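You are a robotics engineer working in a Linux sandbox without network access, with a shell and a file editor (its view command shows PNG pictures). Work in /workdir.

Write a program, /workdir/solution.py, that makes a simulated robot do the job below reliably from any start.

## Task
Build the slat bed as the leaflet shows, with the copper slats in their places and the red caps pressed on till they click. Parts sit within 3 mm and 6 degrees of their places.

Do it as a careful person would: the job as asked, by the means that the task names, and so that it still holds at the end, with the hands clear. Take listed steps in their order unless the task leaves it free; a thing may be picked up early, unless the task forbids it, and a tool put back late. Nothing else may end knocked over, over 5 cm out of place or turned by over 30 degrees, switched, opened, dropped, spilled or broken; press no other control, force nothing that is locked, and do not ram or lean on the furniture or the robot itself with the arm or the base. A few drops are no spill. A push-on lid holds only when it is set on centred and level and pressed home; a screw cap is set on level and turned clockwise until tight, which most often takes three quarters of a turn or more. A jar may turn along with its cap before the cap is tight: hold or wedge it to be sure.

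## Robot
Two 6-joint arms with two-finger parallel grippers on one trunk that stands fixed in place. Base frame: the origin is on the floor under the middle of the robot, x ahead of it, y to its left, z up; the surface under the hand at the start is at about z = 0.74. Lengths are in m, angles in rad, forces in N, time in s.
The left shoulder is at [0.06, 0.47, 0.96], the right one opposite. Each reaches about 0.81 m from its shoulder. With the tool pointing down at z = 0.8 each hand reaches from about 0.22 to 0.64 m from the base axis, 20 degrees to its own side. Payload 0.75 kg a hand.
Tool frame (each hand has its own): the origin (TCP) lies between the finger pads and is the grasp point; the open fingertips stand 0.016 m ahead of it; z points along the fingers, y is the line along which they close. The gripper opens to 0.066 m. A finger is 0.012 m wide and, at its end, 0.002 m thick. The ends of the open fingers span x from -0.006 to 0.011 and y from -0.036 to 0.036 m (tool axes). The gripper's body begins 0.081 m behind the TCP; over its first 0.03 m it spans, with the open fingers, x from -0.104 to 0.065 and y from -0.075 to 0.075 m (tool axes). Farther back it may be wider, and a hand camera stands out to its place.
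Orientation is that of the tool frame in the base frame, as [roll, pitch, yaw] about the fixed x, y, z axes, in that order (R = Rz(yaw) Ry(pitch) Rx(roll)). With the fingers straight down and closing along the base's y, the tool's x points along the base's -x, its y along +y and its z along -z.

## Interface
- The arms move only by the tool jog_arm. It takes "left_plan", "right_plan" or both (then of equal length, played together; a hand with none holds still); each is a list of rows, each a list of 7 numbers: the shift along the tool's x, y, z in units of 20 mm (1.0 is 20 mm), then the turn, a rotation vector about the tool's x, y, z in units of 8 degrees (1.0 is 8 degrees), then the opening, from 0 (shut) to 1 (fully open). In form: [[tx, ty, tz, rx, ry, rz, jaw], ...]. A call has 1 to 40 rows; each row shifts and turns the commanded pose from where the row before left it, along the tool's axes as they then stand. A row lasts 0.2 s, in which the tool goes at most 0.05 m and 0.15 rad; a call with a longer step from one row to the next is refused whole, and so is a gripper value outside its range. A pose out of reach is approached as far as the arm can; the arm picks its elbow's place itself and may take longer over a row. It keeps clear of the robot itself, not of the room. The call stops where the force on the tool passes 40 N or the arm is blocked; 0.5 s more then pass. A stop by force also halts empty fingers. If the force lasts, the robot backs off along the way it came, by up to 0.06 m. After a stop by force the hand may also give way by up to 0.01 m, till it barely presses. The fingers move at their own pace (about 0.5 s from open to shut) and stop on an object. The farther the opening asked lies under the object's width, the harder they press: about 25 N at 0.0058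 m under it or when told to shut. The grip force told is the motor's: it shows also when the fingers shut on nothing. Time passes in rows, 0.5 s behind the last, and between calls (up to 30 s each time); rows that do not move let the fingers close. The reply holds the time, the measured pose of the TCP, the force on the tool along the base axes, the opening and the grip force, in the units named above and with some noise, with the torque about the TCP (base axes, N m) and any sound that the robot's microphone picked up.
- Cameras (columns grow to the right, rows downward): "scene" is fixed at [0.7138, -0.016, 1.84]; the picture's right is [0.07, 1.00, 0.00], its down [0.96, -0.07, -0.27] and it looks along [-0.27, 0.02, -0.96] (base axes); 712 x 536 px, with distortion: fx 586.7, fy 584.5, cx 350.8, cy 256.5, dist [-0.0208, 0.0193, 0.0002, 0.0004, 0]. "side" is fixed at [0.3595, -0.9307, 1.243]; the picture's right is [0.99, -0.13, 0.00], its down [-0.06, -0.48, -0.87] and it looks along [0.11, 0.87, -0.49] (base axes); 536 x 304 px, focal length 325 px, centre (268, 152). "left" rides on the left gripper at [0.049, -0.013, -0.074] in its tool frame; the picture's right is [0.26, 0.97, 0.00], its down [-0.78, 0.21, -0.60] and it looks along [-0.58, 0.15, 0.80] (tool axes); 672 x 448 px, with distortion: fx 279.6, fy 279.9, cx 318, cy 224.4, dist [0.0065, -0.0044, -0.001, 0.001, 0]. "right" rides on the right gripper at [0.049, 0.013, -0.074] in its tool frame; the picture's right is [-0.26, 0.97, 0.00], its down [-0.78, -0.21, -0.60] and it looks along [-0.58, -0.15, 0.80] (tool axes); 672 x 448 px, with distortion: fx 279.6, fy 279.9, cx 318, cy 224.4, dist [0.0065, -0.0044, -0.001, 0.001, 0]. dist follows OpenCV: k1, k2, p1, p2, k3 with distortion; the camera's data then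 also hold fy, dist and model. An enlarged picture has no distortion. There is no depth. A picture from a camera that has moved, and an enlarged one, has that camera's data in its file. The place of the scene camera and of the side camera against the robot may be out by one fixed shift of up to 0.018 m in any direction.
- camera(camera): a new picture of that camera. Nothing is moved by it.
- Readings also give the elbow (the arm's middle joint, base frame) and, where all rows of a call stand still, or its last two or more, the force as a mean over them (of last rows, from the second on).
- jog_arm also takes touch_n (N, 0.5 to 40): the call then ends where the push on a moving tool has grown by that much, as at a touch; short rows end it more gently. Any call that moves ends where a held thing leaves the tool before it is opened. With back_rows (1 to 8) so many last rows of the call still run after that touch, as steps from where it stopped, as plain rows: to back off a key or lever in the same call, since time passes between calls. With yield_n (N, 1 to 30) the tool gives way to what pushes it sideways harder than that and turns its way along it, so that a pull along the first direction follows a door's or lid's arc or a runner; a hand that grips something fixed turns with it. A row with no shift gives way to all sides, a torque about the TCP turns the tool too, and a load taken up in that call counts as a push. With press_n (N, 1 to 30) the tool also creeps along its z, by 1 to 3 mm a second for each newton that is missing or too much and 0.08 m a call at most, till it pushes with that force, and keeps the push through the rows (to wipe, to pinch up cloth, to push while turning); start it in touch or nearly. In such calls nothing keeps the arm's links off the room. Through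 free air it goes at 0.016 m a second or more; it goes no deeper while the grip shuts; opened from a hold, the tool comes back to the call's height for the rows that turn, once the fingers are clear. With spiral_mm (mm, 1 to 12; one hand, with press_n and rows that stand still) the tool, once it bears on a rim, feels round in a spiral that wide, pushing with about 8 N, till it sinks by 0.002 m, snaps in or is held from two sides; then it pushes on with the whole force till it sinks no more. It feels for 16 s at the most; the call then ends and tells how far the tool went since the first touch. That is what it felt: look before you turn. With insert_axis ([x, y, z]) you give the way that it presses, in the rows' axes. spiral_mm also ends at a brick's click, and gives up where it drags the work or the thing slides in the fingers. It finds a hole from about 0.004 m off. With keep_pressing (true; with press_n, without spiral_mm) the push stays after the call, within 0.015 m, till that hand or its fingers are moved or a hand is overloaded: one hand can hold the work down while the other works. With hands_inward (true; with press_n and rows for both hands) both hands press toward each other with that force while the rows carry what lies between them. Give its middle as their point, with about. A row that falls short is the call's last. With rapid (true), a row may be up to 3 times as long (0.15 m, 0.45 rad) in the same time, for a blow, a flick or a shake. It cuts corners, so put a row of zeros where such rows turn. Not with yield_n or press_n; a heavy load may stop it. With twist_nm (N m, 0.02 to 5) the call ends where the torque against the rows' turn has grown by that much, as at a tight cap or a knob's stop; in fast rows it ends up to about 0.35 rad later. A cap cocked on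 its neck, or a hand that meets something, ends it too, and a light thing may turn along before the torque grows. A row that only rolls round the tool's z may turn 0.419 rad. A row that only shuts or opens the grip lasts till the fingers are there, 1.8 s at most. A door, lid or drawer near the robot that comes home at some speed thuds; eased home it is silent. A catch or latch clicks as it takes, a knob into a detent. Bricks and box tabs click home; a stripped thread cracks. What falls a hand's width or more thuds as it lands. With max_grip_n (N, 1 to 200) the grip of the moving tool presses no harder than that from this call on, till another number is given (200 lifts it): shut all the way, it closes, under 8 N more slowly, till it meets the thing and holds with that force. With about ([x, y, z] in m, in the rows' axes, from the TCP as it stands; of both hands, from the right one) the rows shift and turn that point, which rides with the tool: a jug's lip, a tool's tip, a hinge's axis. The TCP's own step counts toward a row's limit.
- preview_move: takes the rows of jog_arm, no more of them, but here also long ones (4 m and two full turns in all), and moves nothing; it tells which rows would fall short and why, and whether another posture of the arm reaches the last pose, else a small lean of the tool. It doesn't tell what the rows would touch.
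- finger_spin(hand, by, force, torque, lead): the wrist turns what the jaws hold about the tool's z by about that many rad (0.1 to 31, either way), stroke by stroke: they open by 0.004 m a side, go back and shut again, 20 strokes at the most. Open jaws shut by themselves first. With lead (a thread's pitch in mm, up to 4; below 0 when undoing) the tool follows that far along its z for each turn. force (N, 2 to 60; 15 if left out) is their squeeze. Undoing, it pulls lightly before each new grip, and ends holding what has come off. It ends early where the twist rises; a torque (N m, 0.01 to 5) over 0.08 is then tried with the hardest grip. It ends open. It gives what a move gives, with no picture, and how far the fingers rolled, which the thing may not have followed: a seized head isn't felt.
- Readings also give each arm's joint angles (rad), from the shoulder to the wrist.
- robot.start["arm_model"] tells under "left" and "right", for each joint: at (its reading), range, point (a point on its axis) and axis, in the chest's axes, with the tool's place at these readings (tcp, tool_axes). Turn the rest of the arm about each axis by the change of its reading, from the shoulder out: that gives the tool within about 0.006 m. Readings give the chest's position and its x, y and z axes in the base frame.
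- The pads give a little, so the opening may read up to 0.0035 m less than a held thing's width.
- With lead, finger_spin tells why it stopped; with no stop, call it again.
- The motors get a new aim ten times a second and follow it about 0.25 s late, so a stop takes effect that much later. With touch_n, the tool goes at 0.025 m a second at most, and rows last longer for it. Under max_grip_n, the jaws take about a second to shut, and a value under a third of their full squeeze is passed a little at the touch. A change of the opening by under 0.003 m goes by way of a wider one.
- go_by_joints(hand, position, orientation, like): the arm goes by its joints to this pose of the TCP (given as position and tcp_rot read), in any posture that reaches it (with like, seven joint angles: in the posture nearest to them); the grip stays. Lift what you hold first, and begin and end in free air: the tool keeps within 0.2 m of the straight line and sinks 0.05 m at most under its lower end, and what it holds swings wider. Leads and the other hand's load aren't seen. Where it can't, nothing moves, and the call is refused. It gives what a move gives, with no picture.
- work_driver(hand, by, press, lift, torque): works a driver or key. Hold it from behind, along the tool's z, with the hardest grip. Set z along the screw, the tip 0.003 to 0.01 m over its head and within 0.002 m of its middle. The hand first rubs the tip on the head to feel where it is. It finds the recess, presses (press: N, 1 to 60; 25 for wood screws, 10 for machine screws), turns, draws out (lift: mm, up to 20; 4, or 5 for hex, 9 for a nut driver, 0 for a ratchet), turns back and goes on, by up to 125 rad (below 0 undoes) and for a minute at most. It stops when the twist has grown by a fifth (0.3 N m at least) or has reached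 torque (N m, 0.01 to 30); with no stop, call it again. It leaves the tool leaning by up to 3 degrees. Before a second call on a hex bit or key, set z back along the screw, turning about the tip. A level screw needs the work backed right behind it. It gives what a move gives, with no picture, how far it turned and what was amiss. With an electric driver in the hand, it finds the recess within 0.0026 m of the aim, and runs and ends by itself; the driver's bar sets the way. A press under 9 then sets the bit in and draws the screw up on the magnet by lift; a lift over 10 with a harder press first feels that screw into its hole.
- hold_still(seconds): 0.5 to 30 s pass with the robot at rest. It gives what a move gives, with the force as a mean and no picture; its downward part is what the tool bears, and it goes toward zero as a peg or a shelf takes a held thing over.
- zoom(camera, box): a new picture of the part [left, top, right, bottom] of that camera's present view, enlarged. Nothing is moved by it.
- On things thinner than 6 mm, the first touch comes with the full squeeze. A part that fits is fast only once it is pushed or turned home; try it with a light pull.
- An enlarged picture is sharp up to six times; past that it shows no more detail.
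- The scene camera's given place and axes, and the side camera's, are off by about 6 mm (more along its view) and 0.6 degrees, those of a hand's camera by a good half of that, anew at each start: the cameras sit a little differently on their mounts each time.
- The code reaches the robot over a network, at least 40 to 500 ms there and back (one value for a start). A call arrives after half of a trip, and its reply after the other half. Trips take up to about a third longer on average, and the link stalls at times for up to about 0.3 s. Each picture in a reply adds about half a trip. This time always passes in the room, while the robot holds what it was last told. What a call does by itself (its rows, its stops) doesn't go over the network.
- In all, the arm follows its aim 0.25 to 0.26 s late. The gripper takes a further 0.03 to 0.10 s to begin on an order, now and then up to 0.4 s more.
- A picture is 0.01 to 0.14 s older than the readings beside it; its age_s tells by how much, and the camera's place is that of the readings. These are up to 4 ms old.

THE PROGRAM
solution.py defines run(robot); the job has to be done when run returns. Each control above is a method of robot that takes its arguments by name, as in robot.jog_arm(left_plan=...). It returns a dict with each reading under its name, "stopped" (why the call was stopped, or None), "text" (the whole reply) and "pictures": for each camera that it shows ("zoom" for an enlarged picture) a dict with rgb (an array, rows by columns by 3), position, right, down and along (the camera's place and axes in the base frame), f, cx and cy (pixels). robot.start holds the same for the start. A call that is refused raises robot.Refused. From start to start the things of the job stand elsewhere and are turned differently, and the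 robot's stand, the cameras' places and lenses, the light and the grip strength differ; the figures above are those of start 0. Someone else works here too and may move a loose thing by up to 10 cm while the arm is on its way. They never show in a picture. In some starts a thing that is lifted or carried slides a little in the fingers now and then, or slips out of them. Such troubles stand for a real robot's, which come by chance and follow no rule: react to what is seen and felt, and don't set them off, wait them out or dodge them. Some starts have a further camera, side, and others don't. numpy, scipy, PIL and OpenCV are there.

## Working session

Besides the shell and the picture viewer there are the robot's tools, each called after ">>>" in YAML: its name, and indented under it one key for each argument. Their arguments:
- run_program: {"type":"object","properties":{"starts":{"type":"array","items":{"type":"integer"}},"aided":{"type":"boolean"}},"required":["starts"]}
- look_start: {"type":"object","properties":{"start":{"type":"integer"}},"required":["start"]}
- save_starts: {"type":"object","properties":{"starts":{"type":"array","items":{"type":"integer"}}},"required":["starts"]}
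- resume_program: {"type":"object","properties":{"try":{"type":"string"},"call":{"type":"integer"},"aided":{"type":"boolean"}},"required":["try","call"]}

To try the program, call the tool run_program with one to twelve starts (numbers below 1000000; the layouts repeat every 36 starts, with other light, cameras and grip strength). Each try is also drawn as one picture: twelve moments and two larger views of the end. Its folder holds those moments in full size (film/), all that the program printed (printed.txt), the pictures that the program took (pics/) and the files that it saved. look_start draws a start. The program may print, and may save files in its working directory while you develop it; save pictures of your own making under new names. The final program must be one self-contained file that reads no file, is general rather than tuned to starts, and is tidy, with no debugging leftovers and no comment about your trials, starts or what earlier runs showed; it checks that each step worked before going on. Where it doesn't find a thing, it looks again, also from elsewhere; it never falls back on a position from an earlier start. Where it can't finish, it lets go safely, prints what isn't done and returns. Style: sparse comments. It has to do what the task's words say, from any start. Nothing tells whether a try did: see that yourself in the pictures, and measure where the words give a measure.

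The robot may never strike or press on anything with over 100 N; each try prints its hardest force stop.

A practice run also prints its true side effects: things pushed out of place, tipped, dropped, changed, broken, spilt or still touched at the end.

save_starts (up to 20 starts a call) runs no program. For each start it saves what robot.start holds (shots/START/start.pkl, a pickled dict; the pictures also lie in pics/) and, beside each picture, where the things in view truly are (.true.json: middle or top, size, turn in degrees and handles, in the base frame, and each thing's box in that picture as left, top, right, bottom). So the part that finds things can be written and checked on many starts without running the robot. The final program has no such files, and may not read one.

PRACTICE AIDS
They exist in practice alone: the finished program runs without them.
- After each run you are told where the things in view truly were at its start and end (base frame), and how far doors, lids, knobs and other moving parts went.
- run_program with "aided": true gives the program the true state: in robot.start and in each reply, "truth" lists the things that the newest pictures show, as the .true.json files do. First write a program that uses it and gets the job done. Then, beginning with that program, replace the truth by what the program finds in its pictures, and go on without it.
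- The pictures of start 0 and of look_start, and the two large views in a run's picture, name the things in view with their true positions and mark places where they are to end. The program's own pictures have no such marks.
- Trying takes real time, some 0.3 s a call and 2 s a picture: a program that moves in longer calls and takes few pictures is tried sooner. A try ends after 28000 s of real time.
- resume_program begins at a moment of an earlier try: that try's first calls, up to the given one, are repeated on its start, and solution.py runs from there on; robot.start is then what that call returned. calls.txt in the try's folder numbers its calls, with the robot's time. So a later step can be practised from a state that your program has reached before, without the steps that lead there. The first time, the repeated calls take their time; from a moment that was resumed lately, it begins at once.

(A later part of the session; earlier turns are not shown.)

View /workdir/v/a.png

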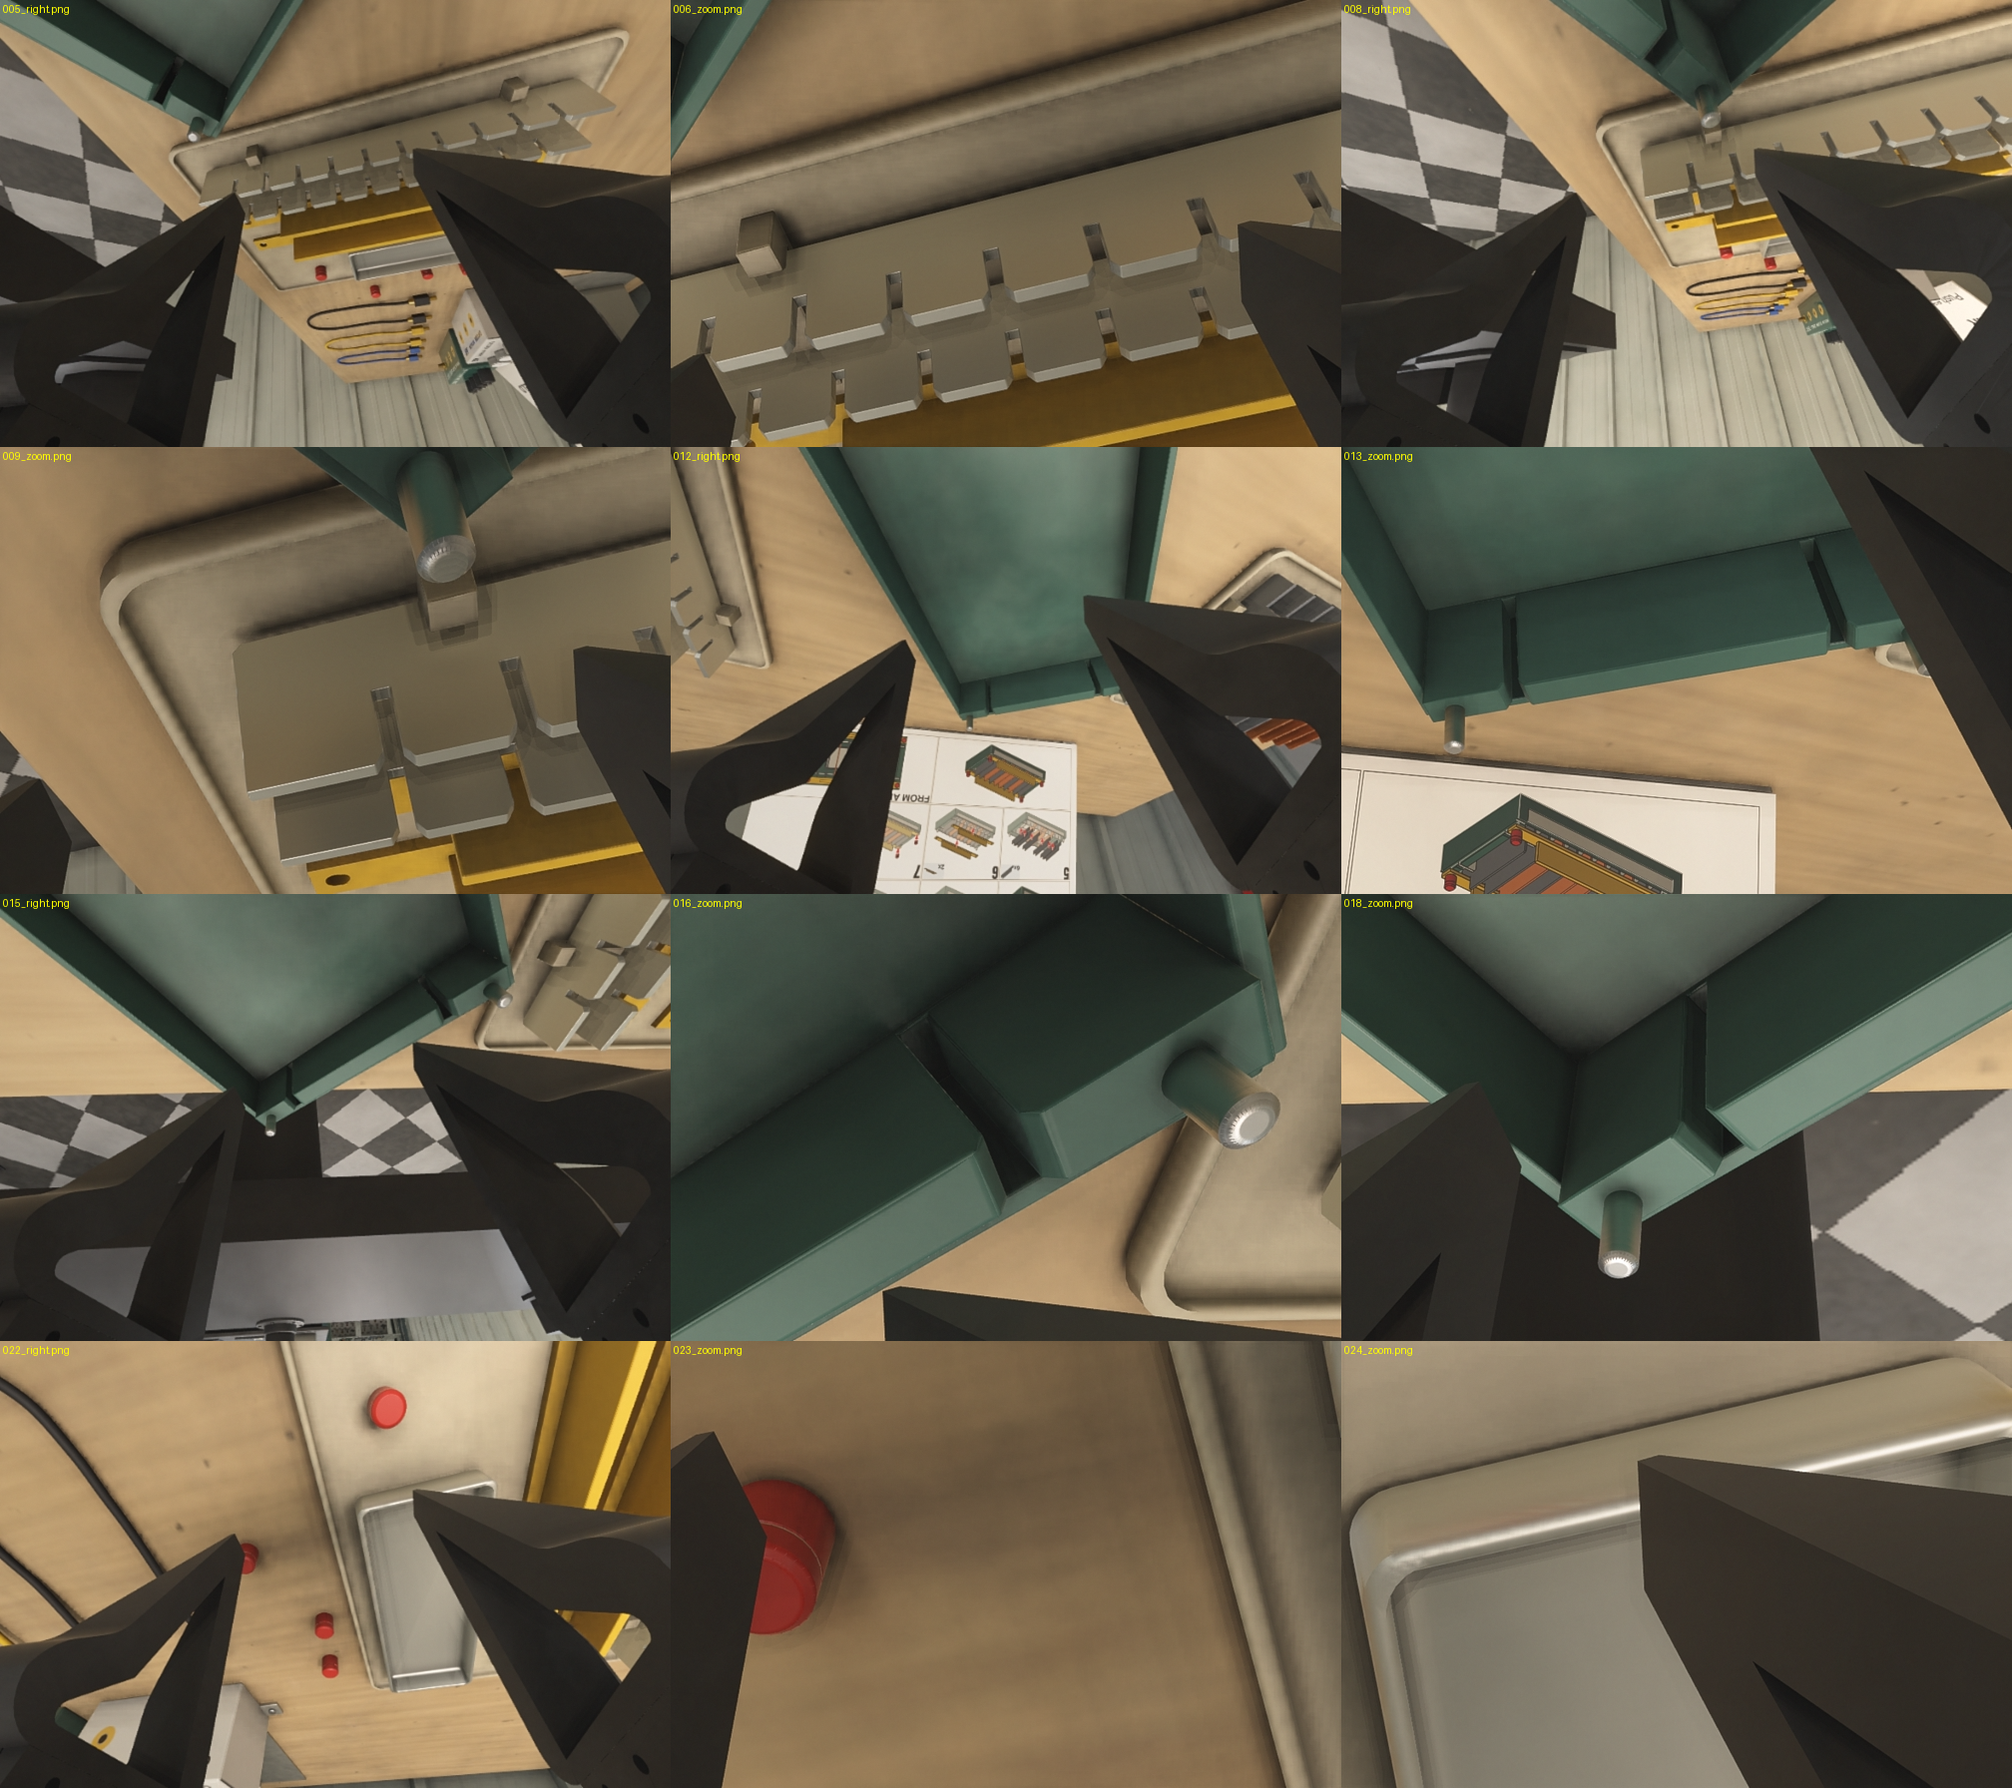

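View /workdir/v/b.png

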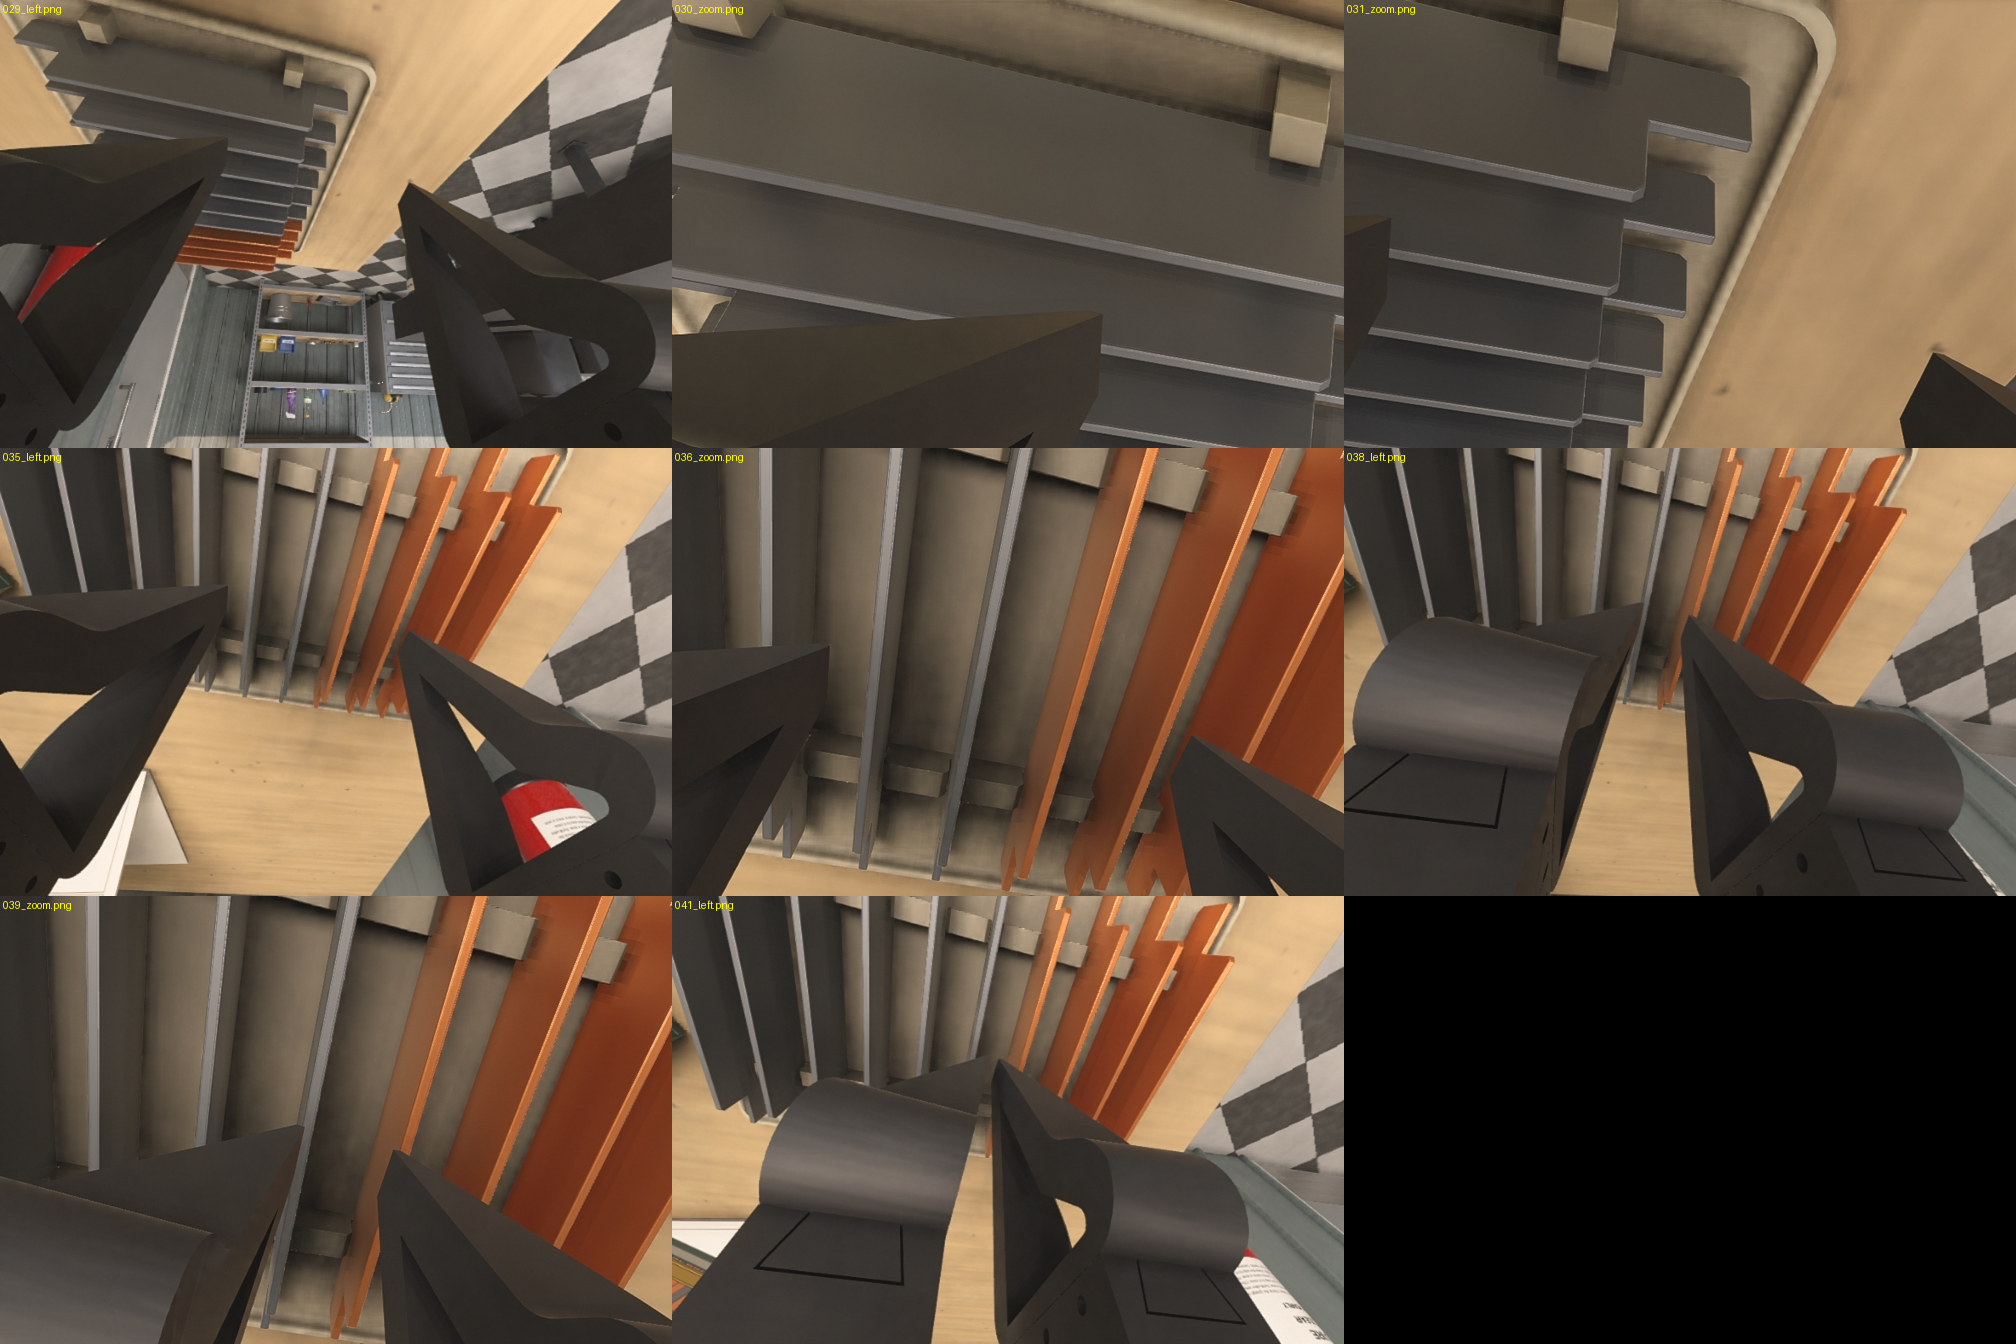

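```bash
cd /workdir
cat > dev/rect.py <<'E'
import sys,json,numpy as np,cv2
def load(f):
    c={k:(np.array(v) if isinstance(v,list) else v) for k,v in json.load(open(f[:-4]+'.json')).items()}
    c['rgb']=cv2.imread(f)[:,:,::-1]; return c
def rect(c,o,ex,ey,xs,ys,res):
    X,Y=np.meshgrid(np.arange(*xs,res),np.arange(*ys,res)[::-1])
    P=o+X[...,None]*ex/1000+Y[...,None]*ey/1000-c['position']
    z=P@c['along']; u=c['cx']+c['f']*(P@c['right'])/z; v=c['cy']+c['f']*(P@c['down'])/z
    im=cv2.remap(c['rgb'],u.astype('f4')-.5,v.astype('f4')-.5,cv2.INTER_CUBIC)
    im=np.clip(255*(im/255.)**0.7,0,255).astype('u1')
    for x in range(int(np.ceil(xs[0]/10))*10,int(xs[1]),10):
        p=int((x-xs[0])/res); cv2.line(im,(p,0),(p,8),(255,255,0)); cv2.putText(im,str(x),(p+2,18),0,0.35,(255,255,0))
    for y in range(int(np.ceil(ys[0]/10))*10,int(ys[1]),10):
        p=int((ys[1]-y)/res); cv2.line(im,(0,p),(8,p),(255,255,0)); cv2.putText(im,str(y),(10,p+3),0,0.35,(255,255,0))
    return im
if __name__=='__main__':
    a=np.radians(-93); ex=np.array([np.cos(a),np.sin(a),0]); ey=np.array([-np.sin(a),np.cos(a),0])
    R='runs/003_start14/pics/'
    A=rect(load(R+'007_zoom.png'),np.array([0.645,-0.111,0.788]),ex,ey,(115,170),(-100,100),0.2)
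    B=rect(load(R+'006_zoom.png'),np.array([0.645,-0.111,0.788]),ex,ey,(-170,-115),(-100,100),0.2)
    a=np.radians(1); ex=np.array([np.cos(a),np.sin(a),0]); ey=np.array([-np.sin(a),np.cos(a),0])
    C=rect(load(R+'009_zoom.png'),np.array([0.583,-0.396,0.749]),-ey,ex,(-20,60),(-30,170),0.2)
    D=rect(load(R+'010_zoom.png'),np.array([0.583,-0.396,0.749]),-ey,ex,(-20,60),(-170,30),0.2)
    cv2.imwrite('v/a.png',np.hstack([B,A,C,D])[:,:,::-1])
E
python3 dev/rect.py
```

```text
(no output)
```

View /workdir/v/a.png

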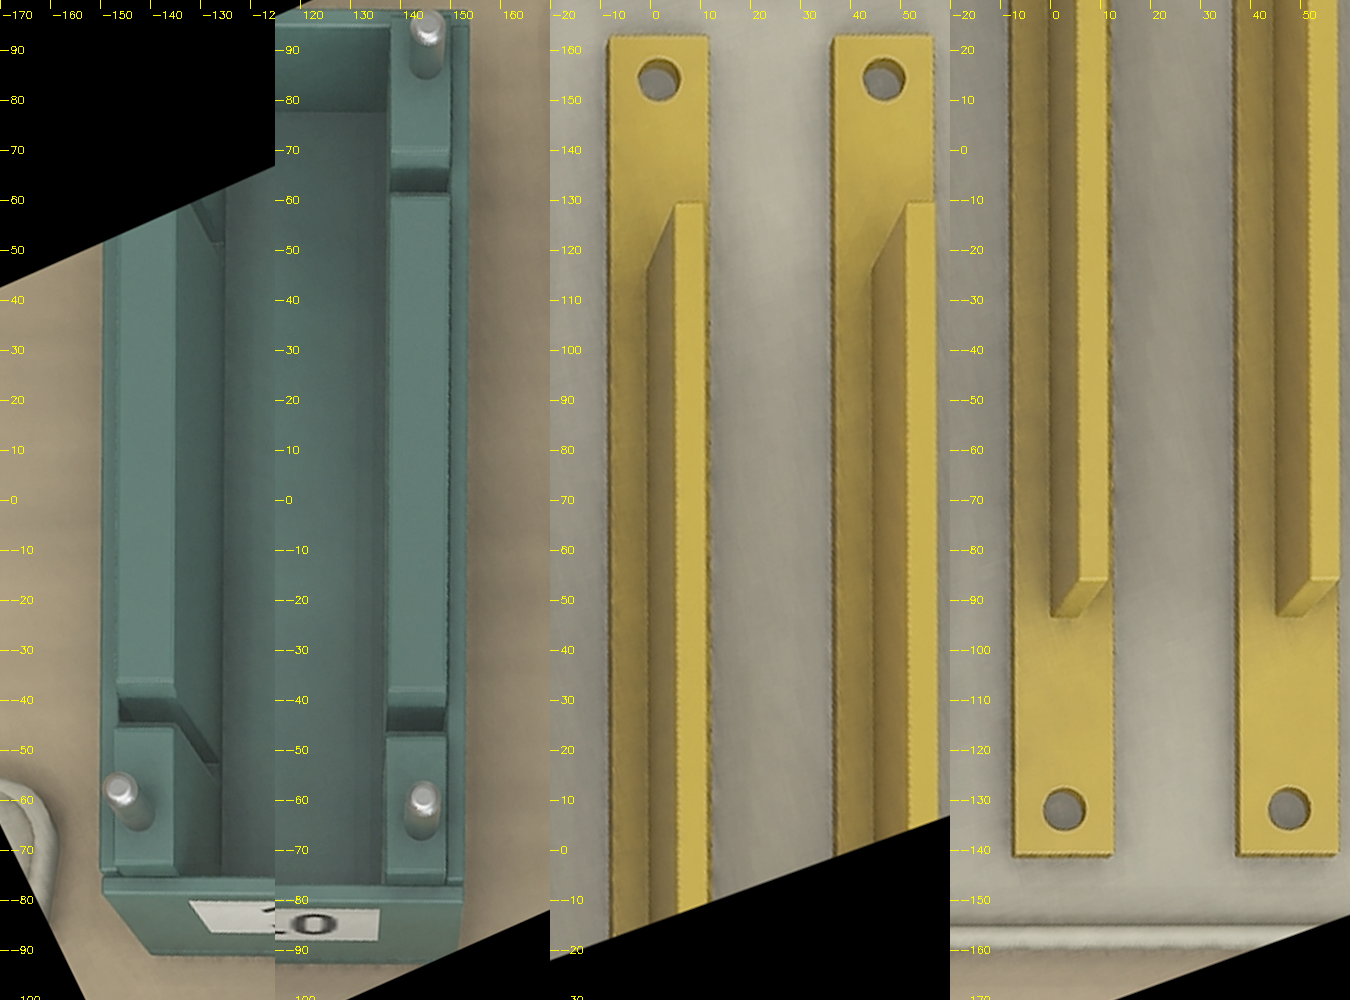

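```bash
cd /workdir; cat > dev/t.py <<'E'
import sys,pickle,cv2; sys.path.insert(0,'/workdir/dev')
from lib0 import *
st,log=pickle.load(open('runs/007_start0/log.pkl','rb'))
full=None
for L in log:
    P=L['reply'].get('pictures')
    if not P: continue
    if L['name']=='camera': full=list(P.values())[0]; continue
    z=P['zoom']; 
    H,W=z['rgb'].shape[:2]; U,V=np.meshgrid(np.arange(W),np.arange(H))
    x=(U-z['cx'])/z['f']; y=(V-z['cy'])/z['f']; k1,k2,p1,p2,_=full['dist']; r2=x*x+y*y; d=1+k1*r2+k2*r2*r2
    xd=x*d+2*p1*x*y+p2*(r2+2*x*x); yd=y*d+p1*(r2+2*y*y)+2*p2*x*y
    w=cv2.remap(full['rgb'],(xd*full['f']+full['cx']).astype('f4'),(yd*full['fy']+full['cy']).astype('f4'),cv2.INTER_CUBIC)
    g=lambda a,s: cv2.GaussianBlur(cv2.cvtColor(a,cv2.COLOR_RGB2GRAY).astype('f4'),(0,0),s)
    s=z['f']/full['f']
    M=np.eye(2,3,dtype='f4')
    cc,M=cv2.findTransformECC(g(z['rgb'],s*.7),g(w,1),M,cv2.MOTION_TRANSLATION)
    print(round(s,2),L['args']['box'][:2],z['cx'],z['cy'],(full['cx']-L['args']['box'][0])*s,M[:,2].round(2),'expected if centres at +0.5:',round(-0.5*s+.5,2),z['position']-full['position'])
E
python3 dev/t.py
```

```text
3.01 [223.9616531220695, 74.64870077500989] 282.4 448.6 282.6195382028791 [-0.96 -2.15] expected if centres at +0.5: -1.0 [ 2.e-04  1.e-04 -2.e-04]
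3.0 [221.79850058507884, 81.94628571943683] 288.9 426.6 289.0173802165013 [-1.06  0.44] expected if centres at +0.5: -1.0 [-1.e-04 -3.e-04 -1.e-04]
3.0 [261.8771216877987, 182.12686474213348] 169.0 126.6 168.54928797838136 [-0.62 -0.59] expected if centres at +0.5: -1.0 [0. 0. 0.]
4.02 [360.5035127470836, 49.938318508899215] -169.3 696.9 -170.65251577208895 [0.89 0.37] expected if centres at +0.5: -1.51 [-0.0002 -0.0001  0.    ]
4.0 [200.72757050210583, 145.7605563578719] 469.2 313.8 468.92194627555676 [0.7  1.02] expected if centres at +0.5: -1.5 [-0.0002 -0.0001  0.    ]
5.0 [226.46557633745846, 174.81655876565367] 457.6 247.7 457.73759357999137 [-2.08 -1.37] expected if centres at +0.5: -2.0 [ 0.      0.     -0.0002]
5.01 [354.01946239487893, 125.58349616415985] -179.0 493.0 -180.35496191999462 [-0.81 -1.16] expected if centres at +0.5: -2.0 [ 0.      0.     -0.0002]
3.0 [84.42628926662343, 32.61288698749367] 700.8 573.8 700.8882092464339 [-1.74 -1.72] expected if centres at +0.5: -1.0 [ 0.e+00 -1.e-04  0.e+00]
3.0 [212.40237270238447, 64.645807674538] 317.1 478.1 317.1327884184827 [-1.42 -1.84] expected if centres at +0.5: -1.0 [ 0.e+00 -1.e-04  0.e+00]
2.0 [149.2829979341135, 38.32167820774271] 338.0 371.3 338.03742688594286 [-0.65 -0.27] expected if centres at +0.5: -0.5 [ 0.e+00  0.e+00 -1.e-04]
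2.0 [148.3340934443209, 39.623584642843014] 339.9 368.8 339.8172663489996 [-0.41 -0.25] expected if centres at +0.5: -0.5 [-1.e-04  0.e+00  0.e+00]
```

```bash
cd /workdir; cat > dev/vis.py <<'E'
import numpy as np, cv2
from scipy.spatial import ConvexHull
from scipy.spatial.transform import Rotation as Rot
MM=1e-3
inv=np.linalg.inv
def pose(p=(0,0,0),R=None):
    T=np.eye(4); T[:3,3]=p
    if R is not None: T[:3,:3]=R
    return T
def flat(x,y,z,yaw): return pose((x,y,z),Rot.from_euler('z',yaw).as_matrix())
def twist(v): return pose(v[:3],Rot.from_rotvec(v[3:]).as_matrix())
def untwist(T): return np.r_[T[:3,3],Rot.from_matrix(T[:3,:3]).as_rotvec()]
def carry(T,P): return np.asarray(P)@T[:3,:3].T+T[:3,3]
def hull(P,shrink=0.35*MM):
    E=np.unique(ConvexHull(P).equations.round(7),axis=0)
    E[:,3]+=shrink
    return E
def corners(x,y,z): return np.array([(a,b,c) for a in x for b in y for c in z],float)
class Shape:
    def __init__(s): s.segs=[]; s.solids=[]; s.posts=[]
    def line(s,P,closed=False):
        P=np.array(P,float)*MM
        s.segs+=list(zip(P,np.roll(P,-1,0)))[:None if closed else -1]
    def solid(s,P): s.solids.append(hull(np.array(P,float)*MM))
    def plate(s,prof,t,swap=False,off=0):
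        F=[[(y+off,a,z) if swap else (a,y+off,z) for a,z in prof] for y in (-t/2,t/2)]
        for f in F: s.line(f,True)
        for a,b in zip(*F): s.line([a,b])
    def ring(s,x,y,z,r,n=16): s.line([(x+r*np.cos(a),y+r*np.sin(a),z) for a in np.arange(n)*2*np.pi/n],True)
    def post(s,x,y,r,z0,z1):
        s.posts.append(np.array([x,y,r,z0,z1])*MM)
        s.solid([(x+r*np.cos(a),y+r*np.sin(a),z) for a in np.arange(8)*np.pi/4 for z in(z0,z1)])
class View:
    def __init__(s,pic):
        s.rgb=pic['rgb']; s.f=pic['f']; s.c=np.array([pic['cx'],pic['cy']])-0.5
        s.T=pose(pic['position'],Rot.from_matrix(np.c_[pic['right'],pic['down'],pic['along']]).as_matrix())
        s.size=np.array(s.rgb.shape[1::-1])
        if 'dist' in pic:
            K=np.array([[s.f,0,s.c[0]],[0,pic['fy'],s.c[1]],[0,0,1]]); N=K.copy(); N[1,1]=s.f
            s.rgb=cv2.undistort(s.rgb,K,np.array(pic['dist'],float),None,N)
        s.log=cv2.GaussianBlur(np.log(s.rgb.astype('f4')+12),(0,0),0.7)
    def pixel(s,P,T=None):
        Q=carry(inv(s.T if T is None else T),P)
        return s.c+s.f*Q[...,:2]/np.maximum(Q[...,2:],1e-3)
def hidden(eye,P,solids):
    out=np.zeros(len(P),bool); D=(P-eye)
    for E in solids:
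        a=E[:,:3]@eye+E[:,3]; d=D@E[:,:3].T
        t=-a/np.where(np.abs(d)<1e-12,1e-12,d)
        out|=np.where(d<0,t,0).max(1)<np.where(d>=0,t,1).min(1)
    return out
def placed(T,solids): 
    W=inv(T); return [E@W for E in solids]
def outline(view,C,shape,T,solids,gap=6):
    eye=carry(inv(T),C[:3,3]); S=list(shape.segs)
    for x,y,r,z0,z1 in shape.posts:
        d=eye[:2]-(x,y); L=np.linalg.norm(d)
        if L>1.2*r:
            for sg in(1,-1):
                a=np.arctan2(d[1],d[0])+sg*np.arccos(r/L); p=(x+r*np.cos(a),y+r*np.sin(a))
                S.append((np.r_[p,z0],np.r_[p,z1]))
    S=np.array(S); A,B=S[:,0],S[:,1]; L=np.linalg.norm(B-A,axis=1)
    n=np.maximum(1,(L/(0.8*MM)).astype(int)); k=np.repeat(np.arange(len(S)),n)
    t=(np.arange(len(k))-np.repeat(np.cumsum(n)-n,n)+.5)/n[k]
    P=A[k]+(B-A)[k]*t[:,None]; D=((B-A)/L[:,None])[k]
    M=inv(C)@T; Q=carry(M,P); V=D@M[:3,:3].T; z=np.maximum(Q[:,2],1e-3)
    u=view.c+view.f*Q[:,:2]/z[:,None]
    du=view.f*(V[:,:2]-Q[:,:2]*(V[:,2]/z)[:,None])/z[:,None]
    px=np.linalg.norm(du,axis=1)*(L/n)[k]*(Q[:,2]>0.02)
    tot=np.bincount(k,px); run=np.cumsum(px); run-=np.repeat(np.r_[0,np.cumsum(tot)[:-1]],n)
    sp=(tot/np.maximum(1,np.floor(tot/gap)))[k]+1e-9
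    ok=(np.floor(run/sp+.5)>np.floor((run-px)/sp+.5))&(tot[k]>2.5)&(u>3).all(1)&(u<view.size-4).all(1)
    i=np.flatnonzero(ok); i=i[~hidden(C[:3,3],carry(T,P[i]),solids)]
    return P[i],D[i],k[i]
def image_of(view,C,T,P,D):
    M=inv(C)@T; Q=carry(M,P); V=D@M[:3,:3].T; z=Q[:,2:]
    u=view.c+view.f*Q[:,:2]/z; t=V[:,:2]-Q[:,:2]*V[:,2:]/z; t/=np.linalg.norm(t,axis=1)[:,None]+1e-12
    G=np.zeros((len(P),2,3)); G[:,0,0]=G[:,1,1]=1; G[:,:,2]=-Q[:,:2]/z
    G=(G*(view.f/z)[:,:,None])@C[:3,:3].T
    return u,np.c_[-t[:,1],t[:,0]],G
def edges_near(view,u,n,reach):
    s=np.arange(-reach-1,reach+1.01,0.5); t=np.c_[n[:,1],-n[:,0]]; prof=0
    for a in(-1.5,0,1.5):
        X=(u[:,None]+n[:,None]*s[:,None]+t[:,None]*a).astype('f4')
        prof=prof+cv2.remap(view.log,X[...,0],X[...,1],cv2.INTER_CUBIC,borderMode=cv2.BORDER_REPLICATE)/3
    m=np.sqrt(((prof[:,2:]-prof[:,:-2])**2).mean(2)); l,c,r=m[:,:-2],m[:,1:-1],m[:,2:]
    w=np.where((c>l)&(c>=r),c*c/(c*c+0.03**2),0)*(c>0.012)
    d=s[2:-2]+0.25*(l-r)/np.minimum(l-2*c+r,-1e-9)*(w>0)
    top=np.argsort(-w,1)[:,:max(2,int(reach*.7))]
    return np.take_along_axis(d,top,1),np.take_along_axis(w,top,1)
def draw(view,C,items,solids=(),k=1,gap=3):
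    im=np.clip(255*(view.rgb/255.)**0.7,0,255).astype('u1'); im=cv2.resize(im,None,fx=k,fy=k,interpolation=cv2.INTER_CUBIC)
    so=list(solids)+[E for sh,T in items for E in placed(T,sh.solids)]
    for j,(sh,T) in enumerate(items):
        P,D,_=outline(view,C,sh,T,so,gap)
        for x,y in ((view.pixel(carry(T,P),C)+.5)*k-.5).round().astype(int): im[y,x]=[(255,0,255),(0,255,255),(0,255,0)][j%3]
    return im
E
cat > dev/geo.py <<'E'
from vis import *
G=dict(fl=152,fw=89,wt=4,wh=45,floor=4,bx0=136.5,bx1=148.5,bh=48,by=85,sy=54,sw=2.5,ch=2.2,px=143,py=76,pr=3.5,ph=66,pc=1.2,
 cl=147,ct=4,chh=39,pitch=26,nw=2,nd=17,nc=2.2,cb=2.2,
 sl=85,st=3,sh=40,s2=64,sh2=18,sc=2,
 el=152,ew=10,eb=4,fx=105,ft=5.5,eh=36,hr=4.3,hx=143,
 kr=8,kh=18,kc=1.2)
def frame_shape(g):
    s=Shape(); L,W,H,t=g['fl'],g['fw'],g['wh'],g['wt']
    R=lambda x,y,z:[(x,y,z),(-x,y,z),(-x,-y,z),(x,-y,z)]
    s.line(R(L,W,H),True); s.line(R(L,W,0),True); s.line(R(g['bx0'],W-t,g['floor']),True)
    for x,y,_ in R(L,W,0): s.line([(x,y,0),(x,y,H)])
    s.solid(corners((-L,L),(-W,W),(0,g['floor'])))
    a,b,c,B=g['sy']-g['sw'],g['sy']+g['sw'],g['ch'],g['bh']; f=g['floor']
    for e in(1,-1):
        s.line([(-g['bx0'],e*(W-t),H),(g['bx0'],e*(W-t),H)])
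        s.solid(corners((-L,L),(e*W,e*(W-t)),(0,H))); s.solid(corners((e*L,e*g['bx1']),(-W,W),(0,H)))
        for prof in([(-a,f),(-a,B-c),(c-a,B),(a-c,B),(a,B-c),(a,f)],*([(k*b,f),(k*b,B-c),(k*(b+c),B),(k*g['by'],B),(k*g['by'],f)] for k in(1,-1))):
            s.line([(e*g['bx0'],y,z) for y,z in prof]); s.line([(e*g['bx1'],y,z) for y,z in prof if z>f])
            for y,z in prof:
                if z>f: s.line([(e*g['bx0'],y,z),(e*g['bx1'],y,z)])
            s.solid([(e*x,y,z) for y,z in prof for x in(g['bx0'],g['bx1'])])
        for k in(1,-1):
            x,y=e*g['px'],k*g['py']; s.post(x,y,g['pr'],B,g['ph']-g['pc']); s.ring(x,y,g['ph']-g['pc'],g['pr'],12); s.ring(x,y,g['ph'],g['pr']-g['pc'],8)
    return s
def comb_shape(g):
    s=Shape(); L,H,c,w,t=g['cl'],g['chh'],g['nc'],g['nw'],g['ct']; b=g['cb']; X=(np.arange(10)-4.5)*g['pitch']; z=H-g['nd']
    prof=[(L,H),(L,b),(L-b,0),(b-L,0),(-L,b),(-L,H)]
    for x in X: prof+=[(x-w-c,H),(x-w,H-c),(x-w,z),(x+w,z),(x+w,H-c),(x+w+c,H)]
    s.plate(prof,t); s.solid(corners((-L+b,L-b),(-t/2,t/2),(0,z)))
    for a,e in zip(np.r_[-L,X+w],np.r_[X-w,L]): s.solid([(x,y,h) for x,h in[(a,b),(e,b),(a,H-c),(e,H-c),(a+c,H),(e-c,H)] for y in(-t/2,t/2)])
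    return s
def slat_shape(g):
    s=Shape(); L,H,l,h,c,t=g['sl'],g['sh'],g['s2'],g['sh2'],g['sc'],g['st']
    half=[(L-c,0),(L,c),(L,h),(l,h),(l,H-c),(l-c,H)]
    s.plate(half+[(-x,z) for x,z in half[::-1]],t)
    for part in(half[:3],[(l,0)]+half[4:]): s.solid([(k*x,y,z) for x,z in part for k in(1,-1) for y in(-t/2,t/2)])
    return s
def fence_shape(g):
    s=Shape(); L,W,b,l,t,H=g['el'],g['ew'],g['eb'],g['fx'],g['ft'],g['eh']
    s.plate([(L,0),(L,b),(-L,b),(-L,0)],2*W); s.plate([(l,b),(l,H),(-l,H),(-l,b)],t)
    s.solid(corners((-L,L),(-W,W),(0,b))); s.solid(corners((-l,l),(-t/2,t/2),(b,H)))
    for e in(1,-1): s.ring(e*g['hx'],0,b,g['hr'],12)
    return s
def cap_shape(g):
    s=Shape(); r,H,c=g['kr'],g['kh'],g['kc']
    s.post(0,0,r,0,H-c); s.ring(0,0,H-c,r); s.ring(0,0,0,r)
    return s
E
cat > dev/t.py <<'E'
import sys,pickle; sys.path.insert(0,'/workdir/dev')
from geo import *; from rect import load
R='runs/007_start0/pics/'
F=flat(0.448,-0.006,0.74,np.radians(-144))
items=[(frame_shape(G),F),(comb_shape(G),flat(.485,-.217,.749,0)),(comb_shape(G),flat(.485,-.247,.749,0)),(fence_shape(G),flat(.485,-.29,.745,0))]+[(slat_shape(G),flat(.475+i*.0004,.203+.026*i,.749,-.017)) for i in range(10)]
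o=[]
for f in('005_right','015_right','029_left','035_left'):
    v=View(load(R+f+'.png')); o.append(draw(v,v.T,items))
cv2.imwrite('v/a.png',np.vstack([np.hstack(o[:2]),np.hstack(o[2:])])[:,:,::-1])
E
time python3 dev/t.py
```

```text
real	0m1.406s
user	0m0.939s
sys	0m0.199s
```

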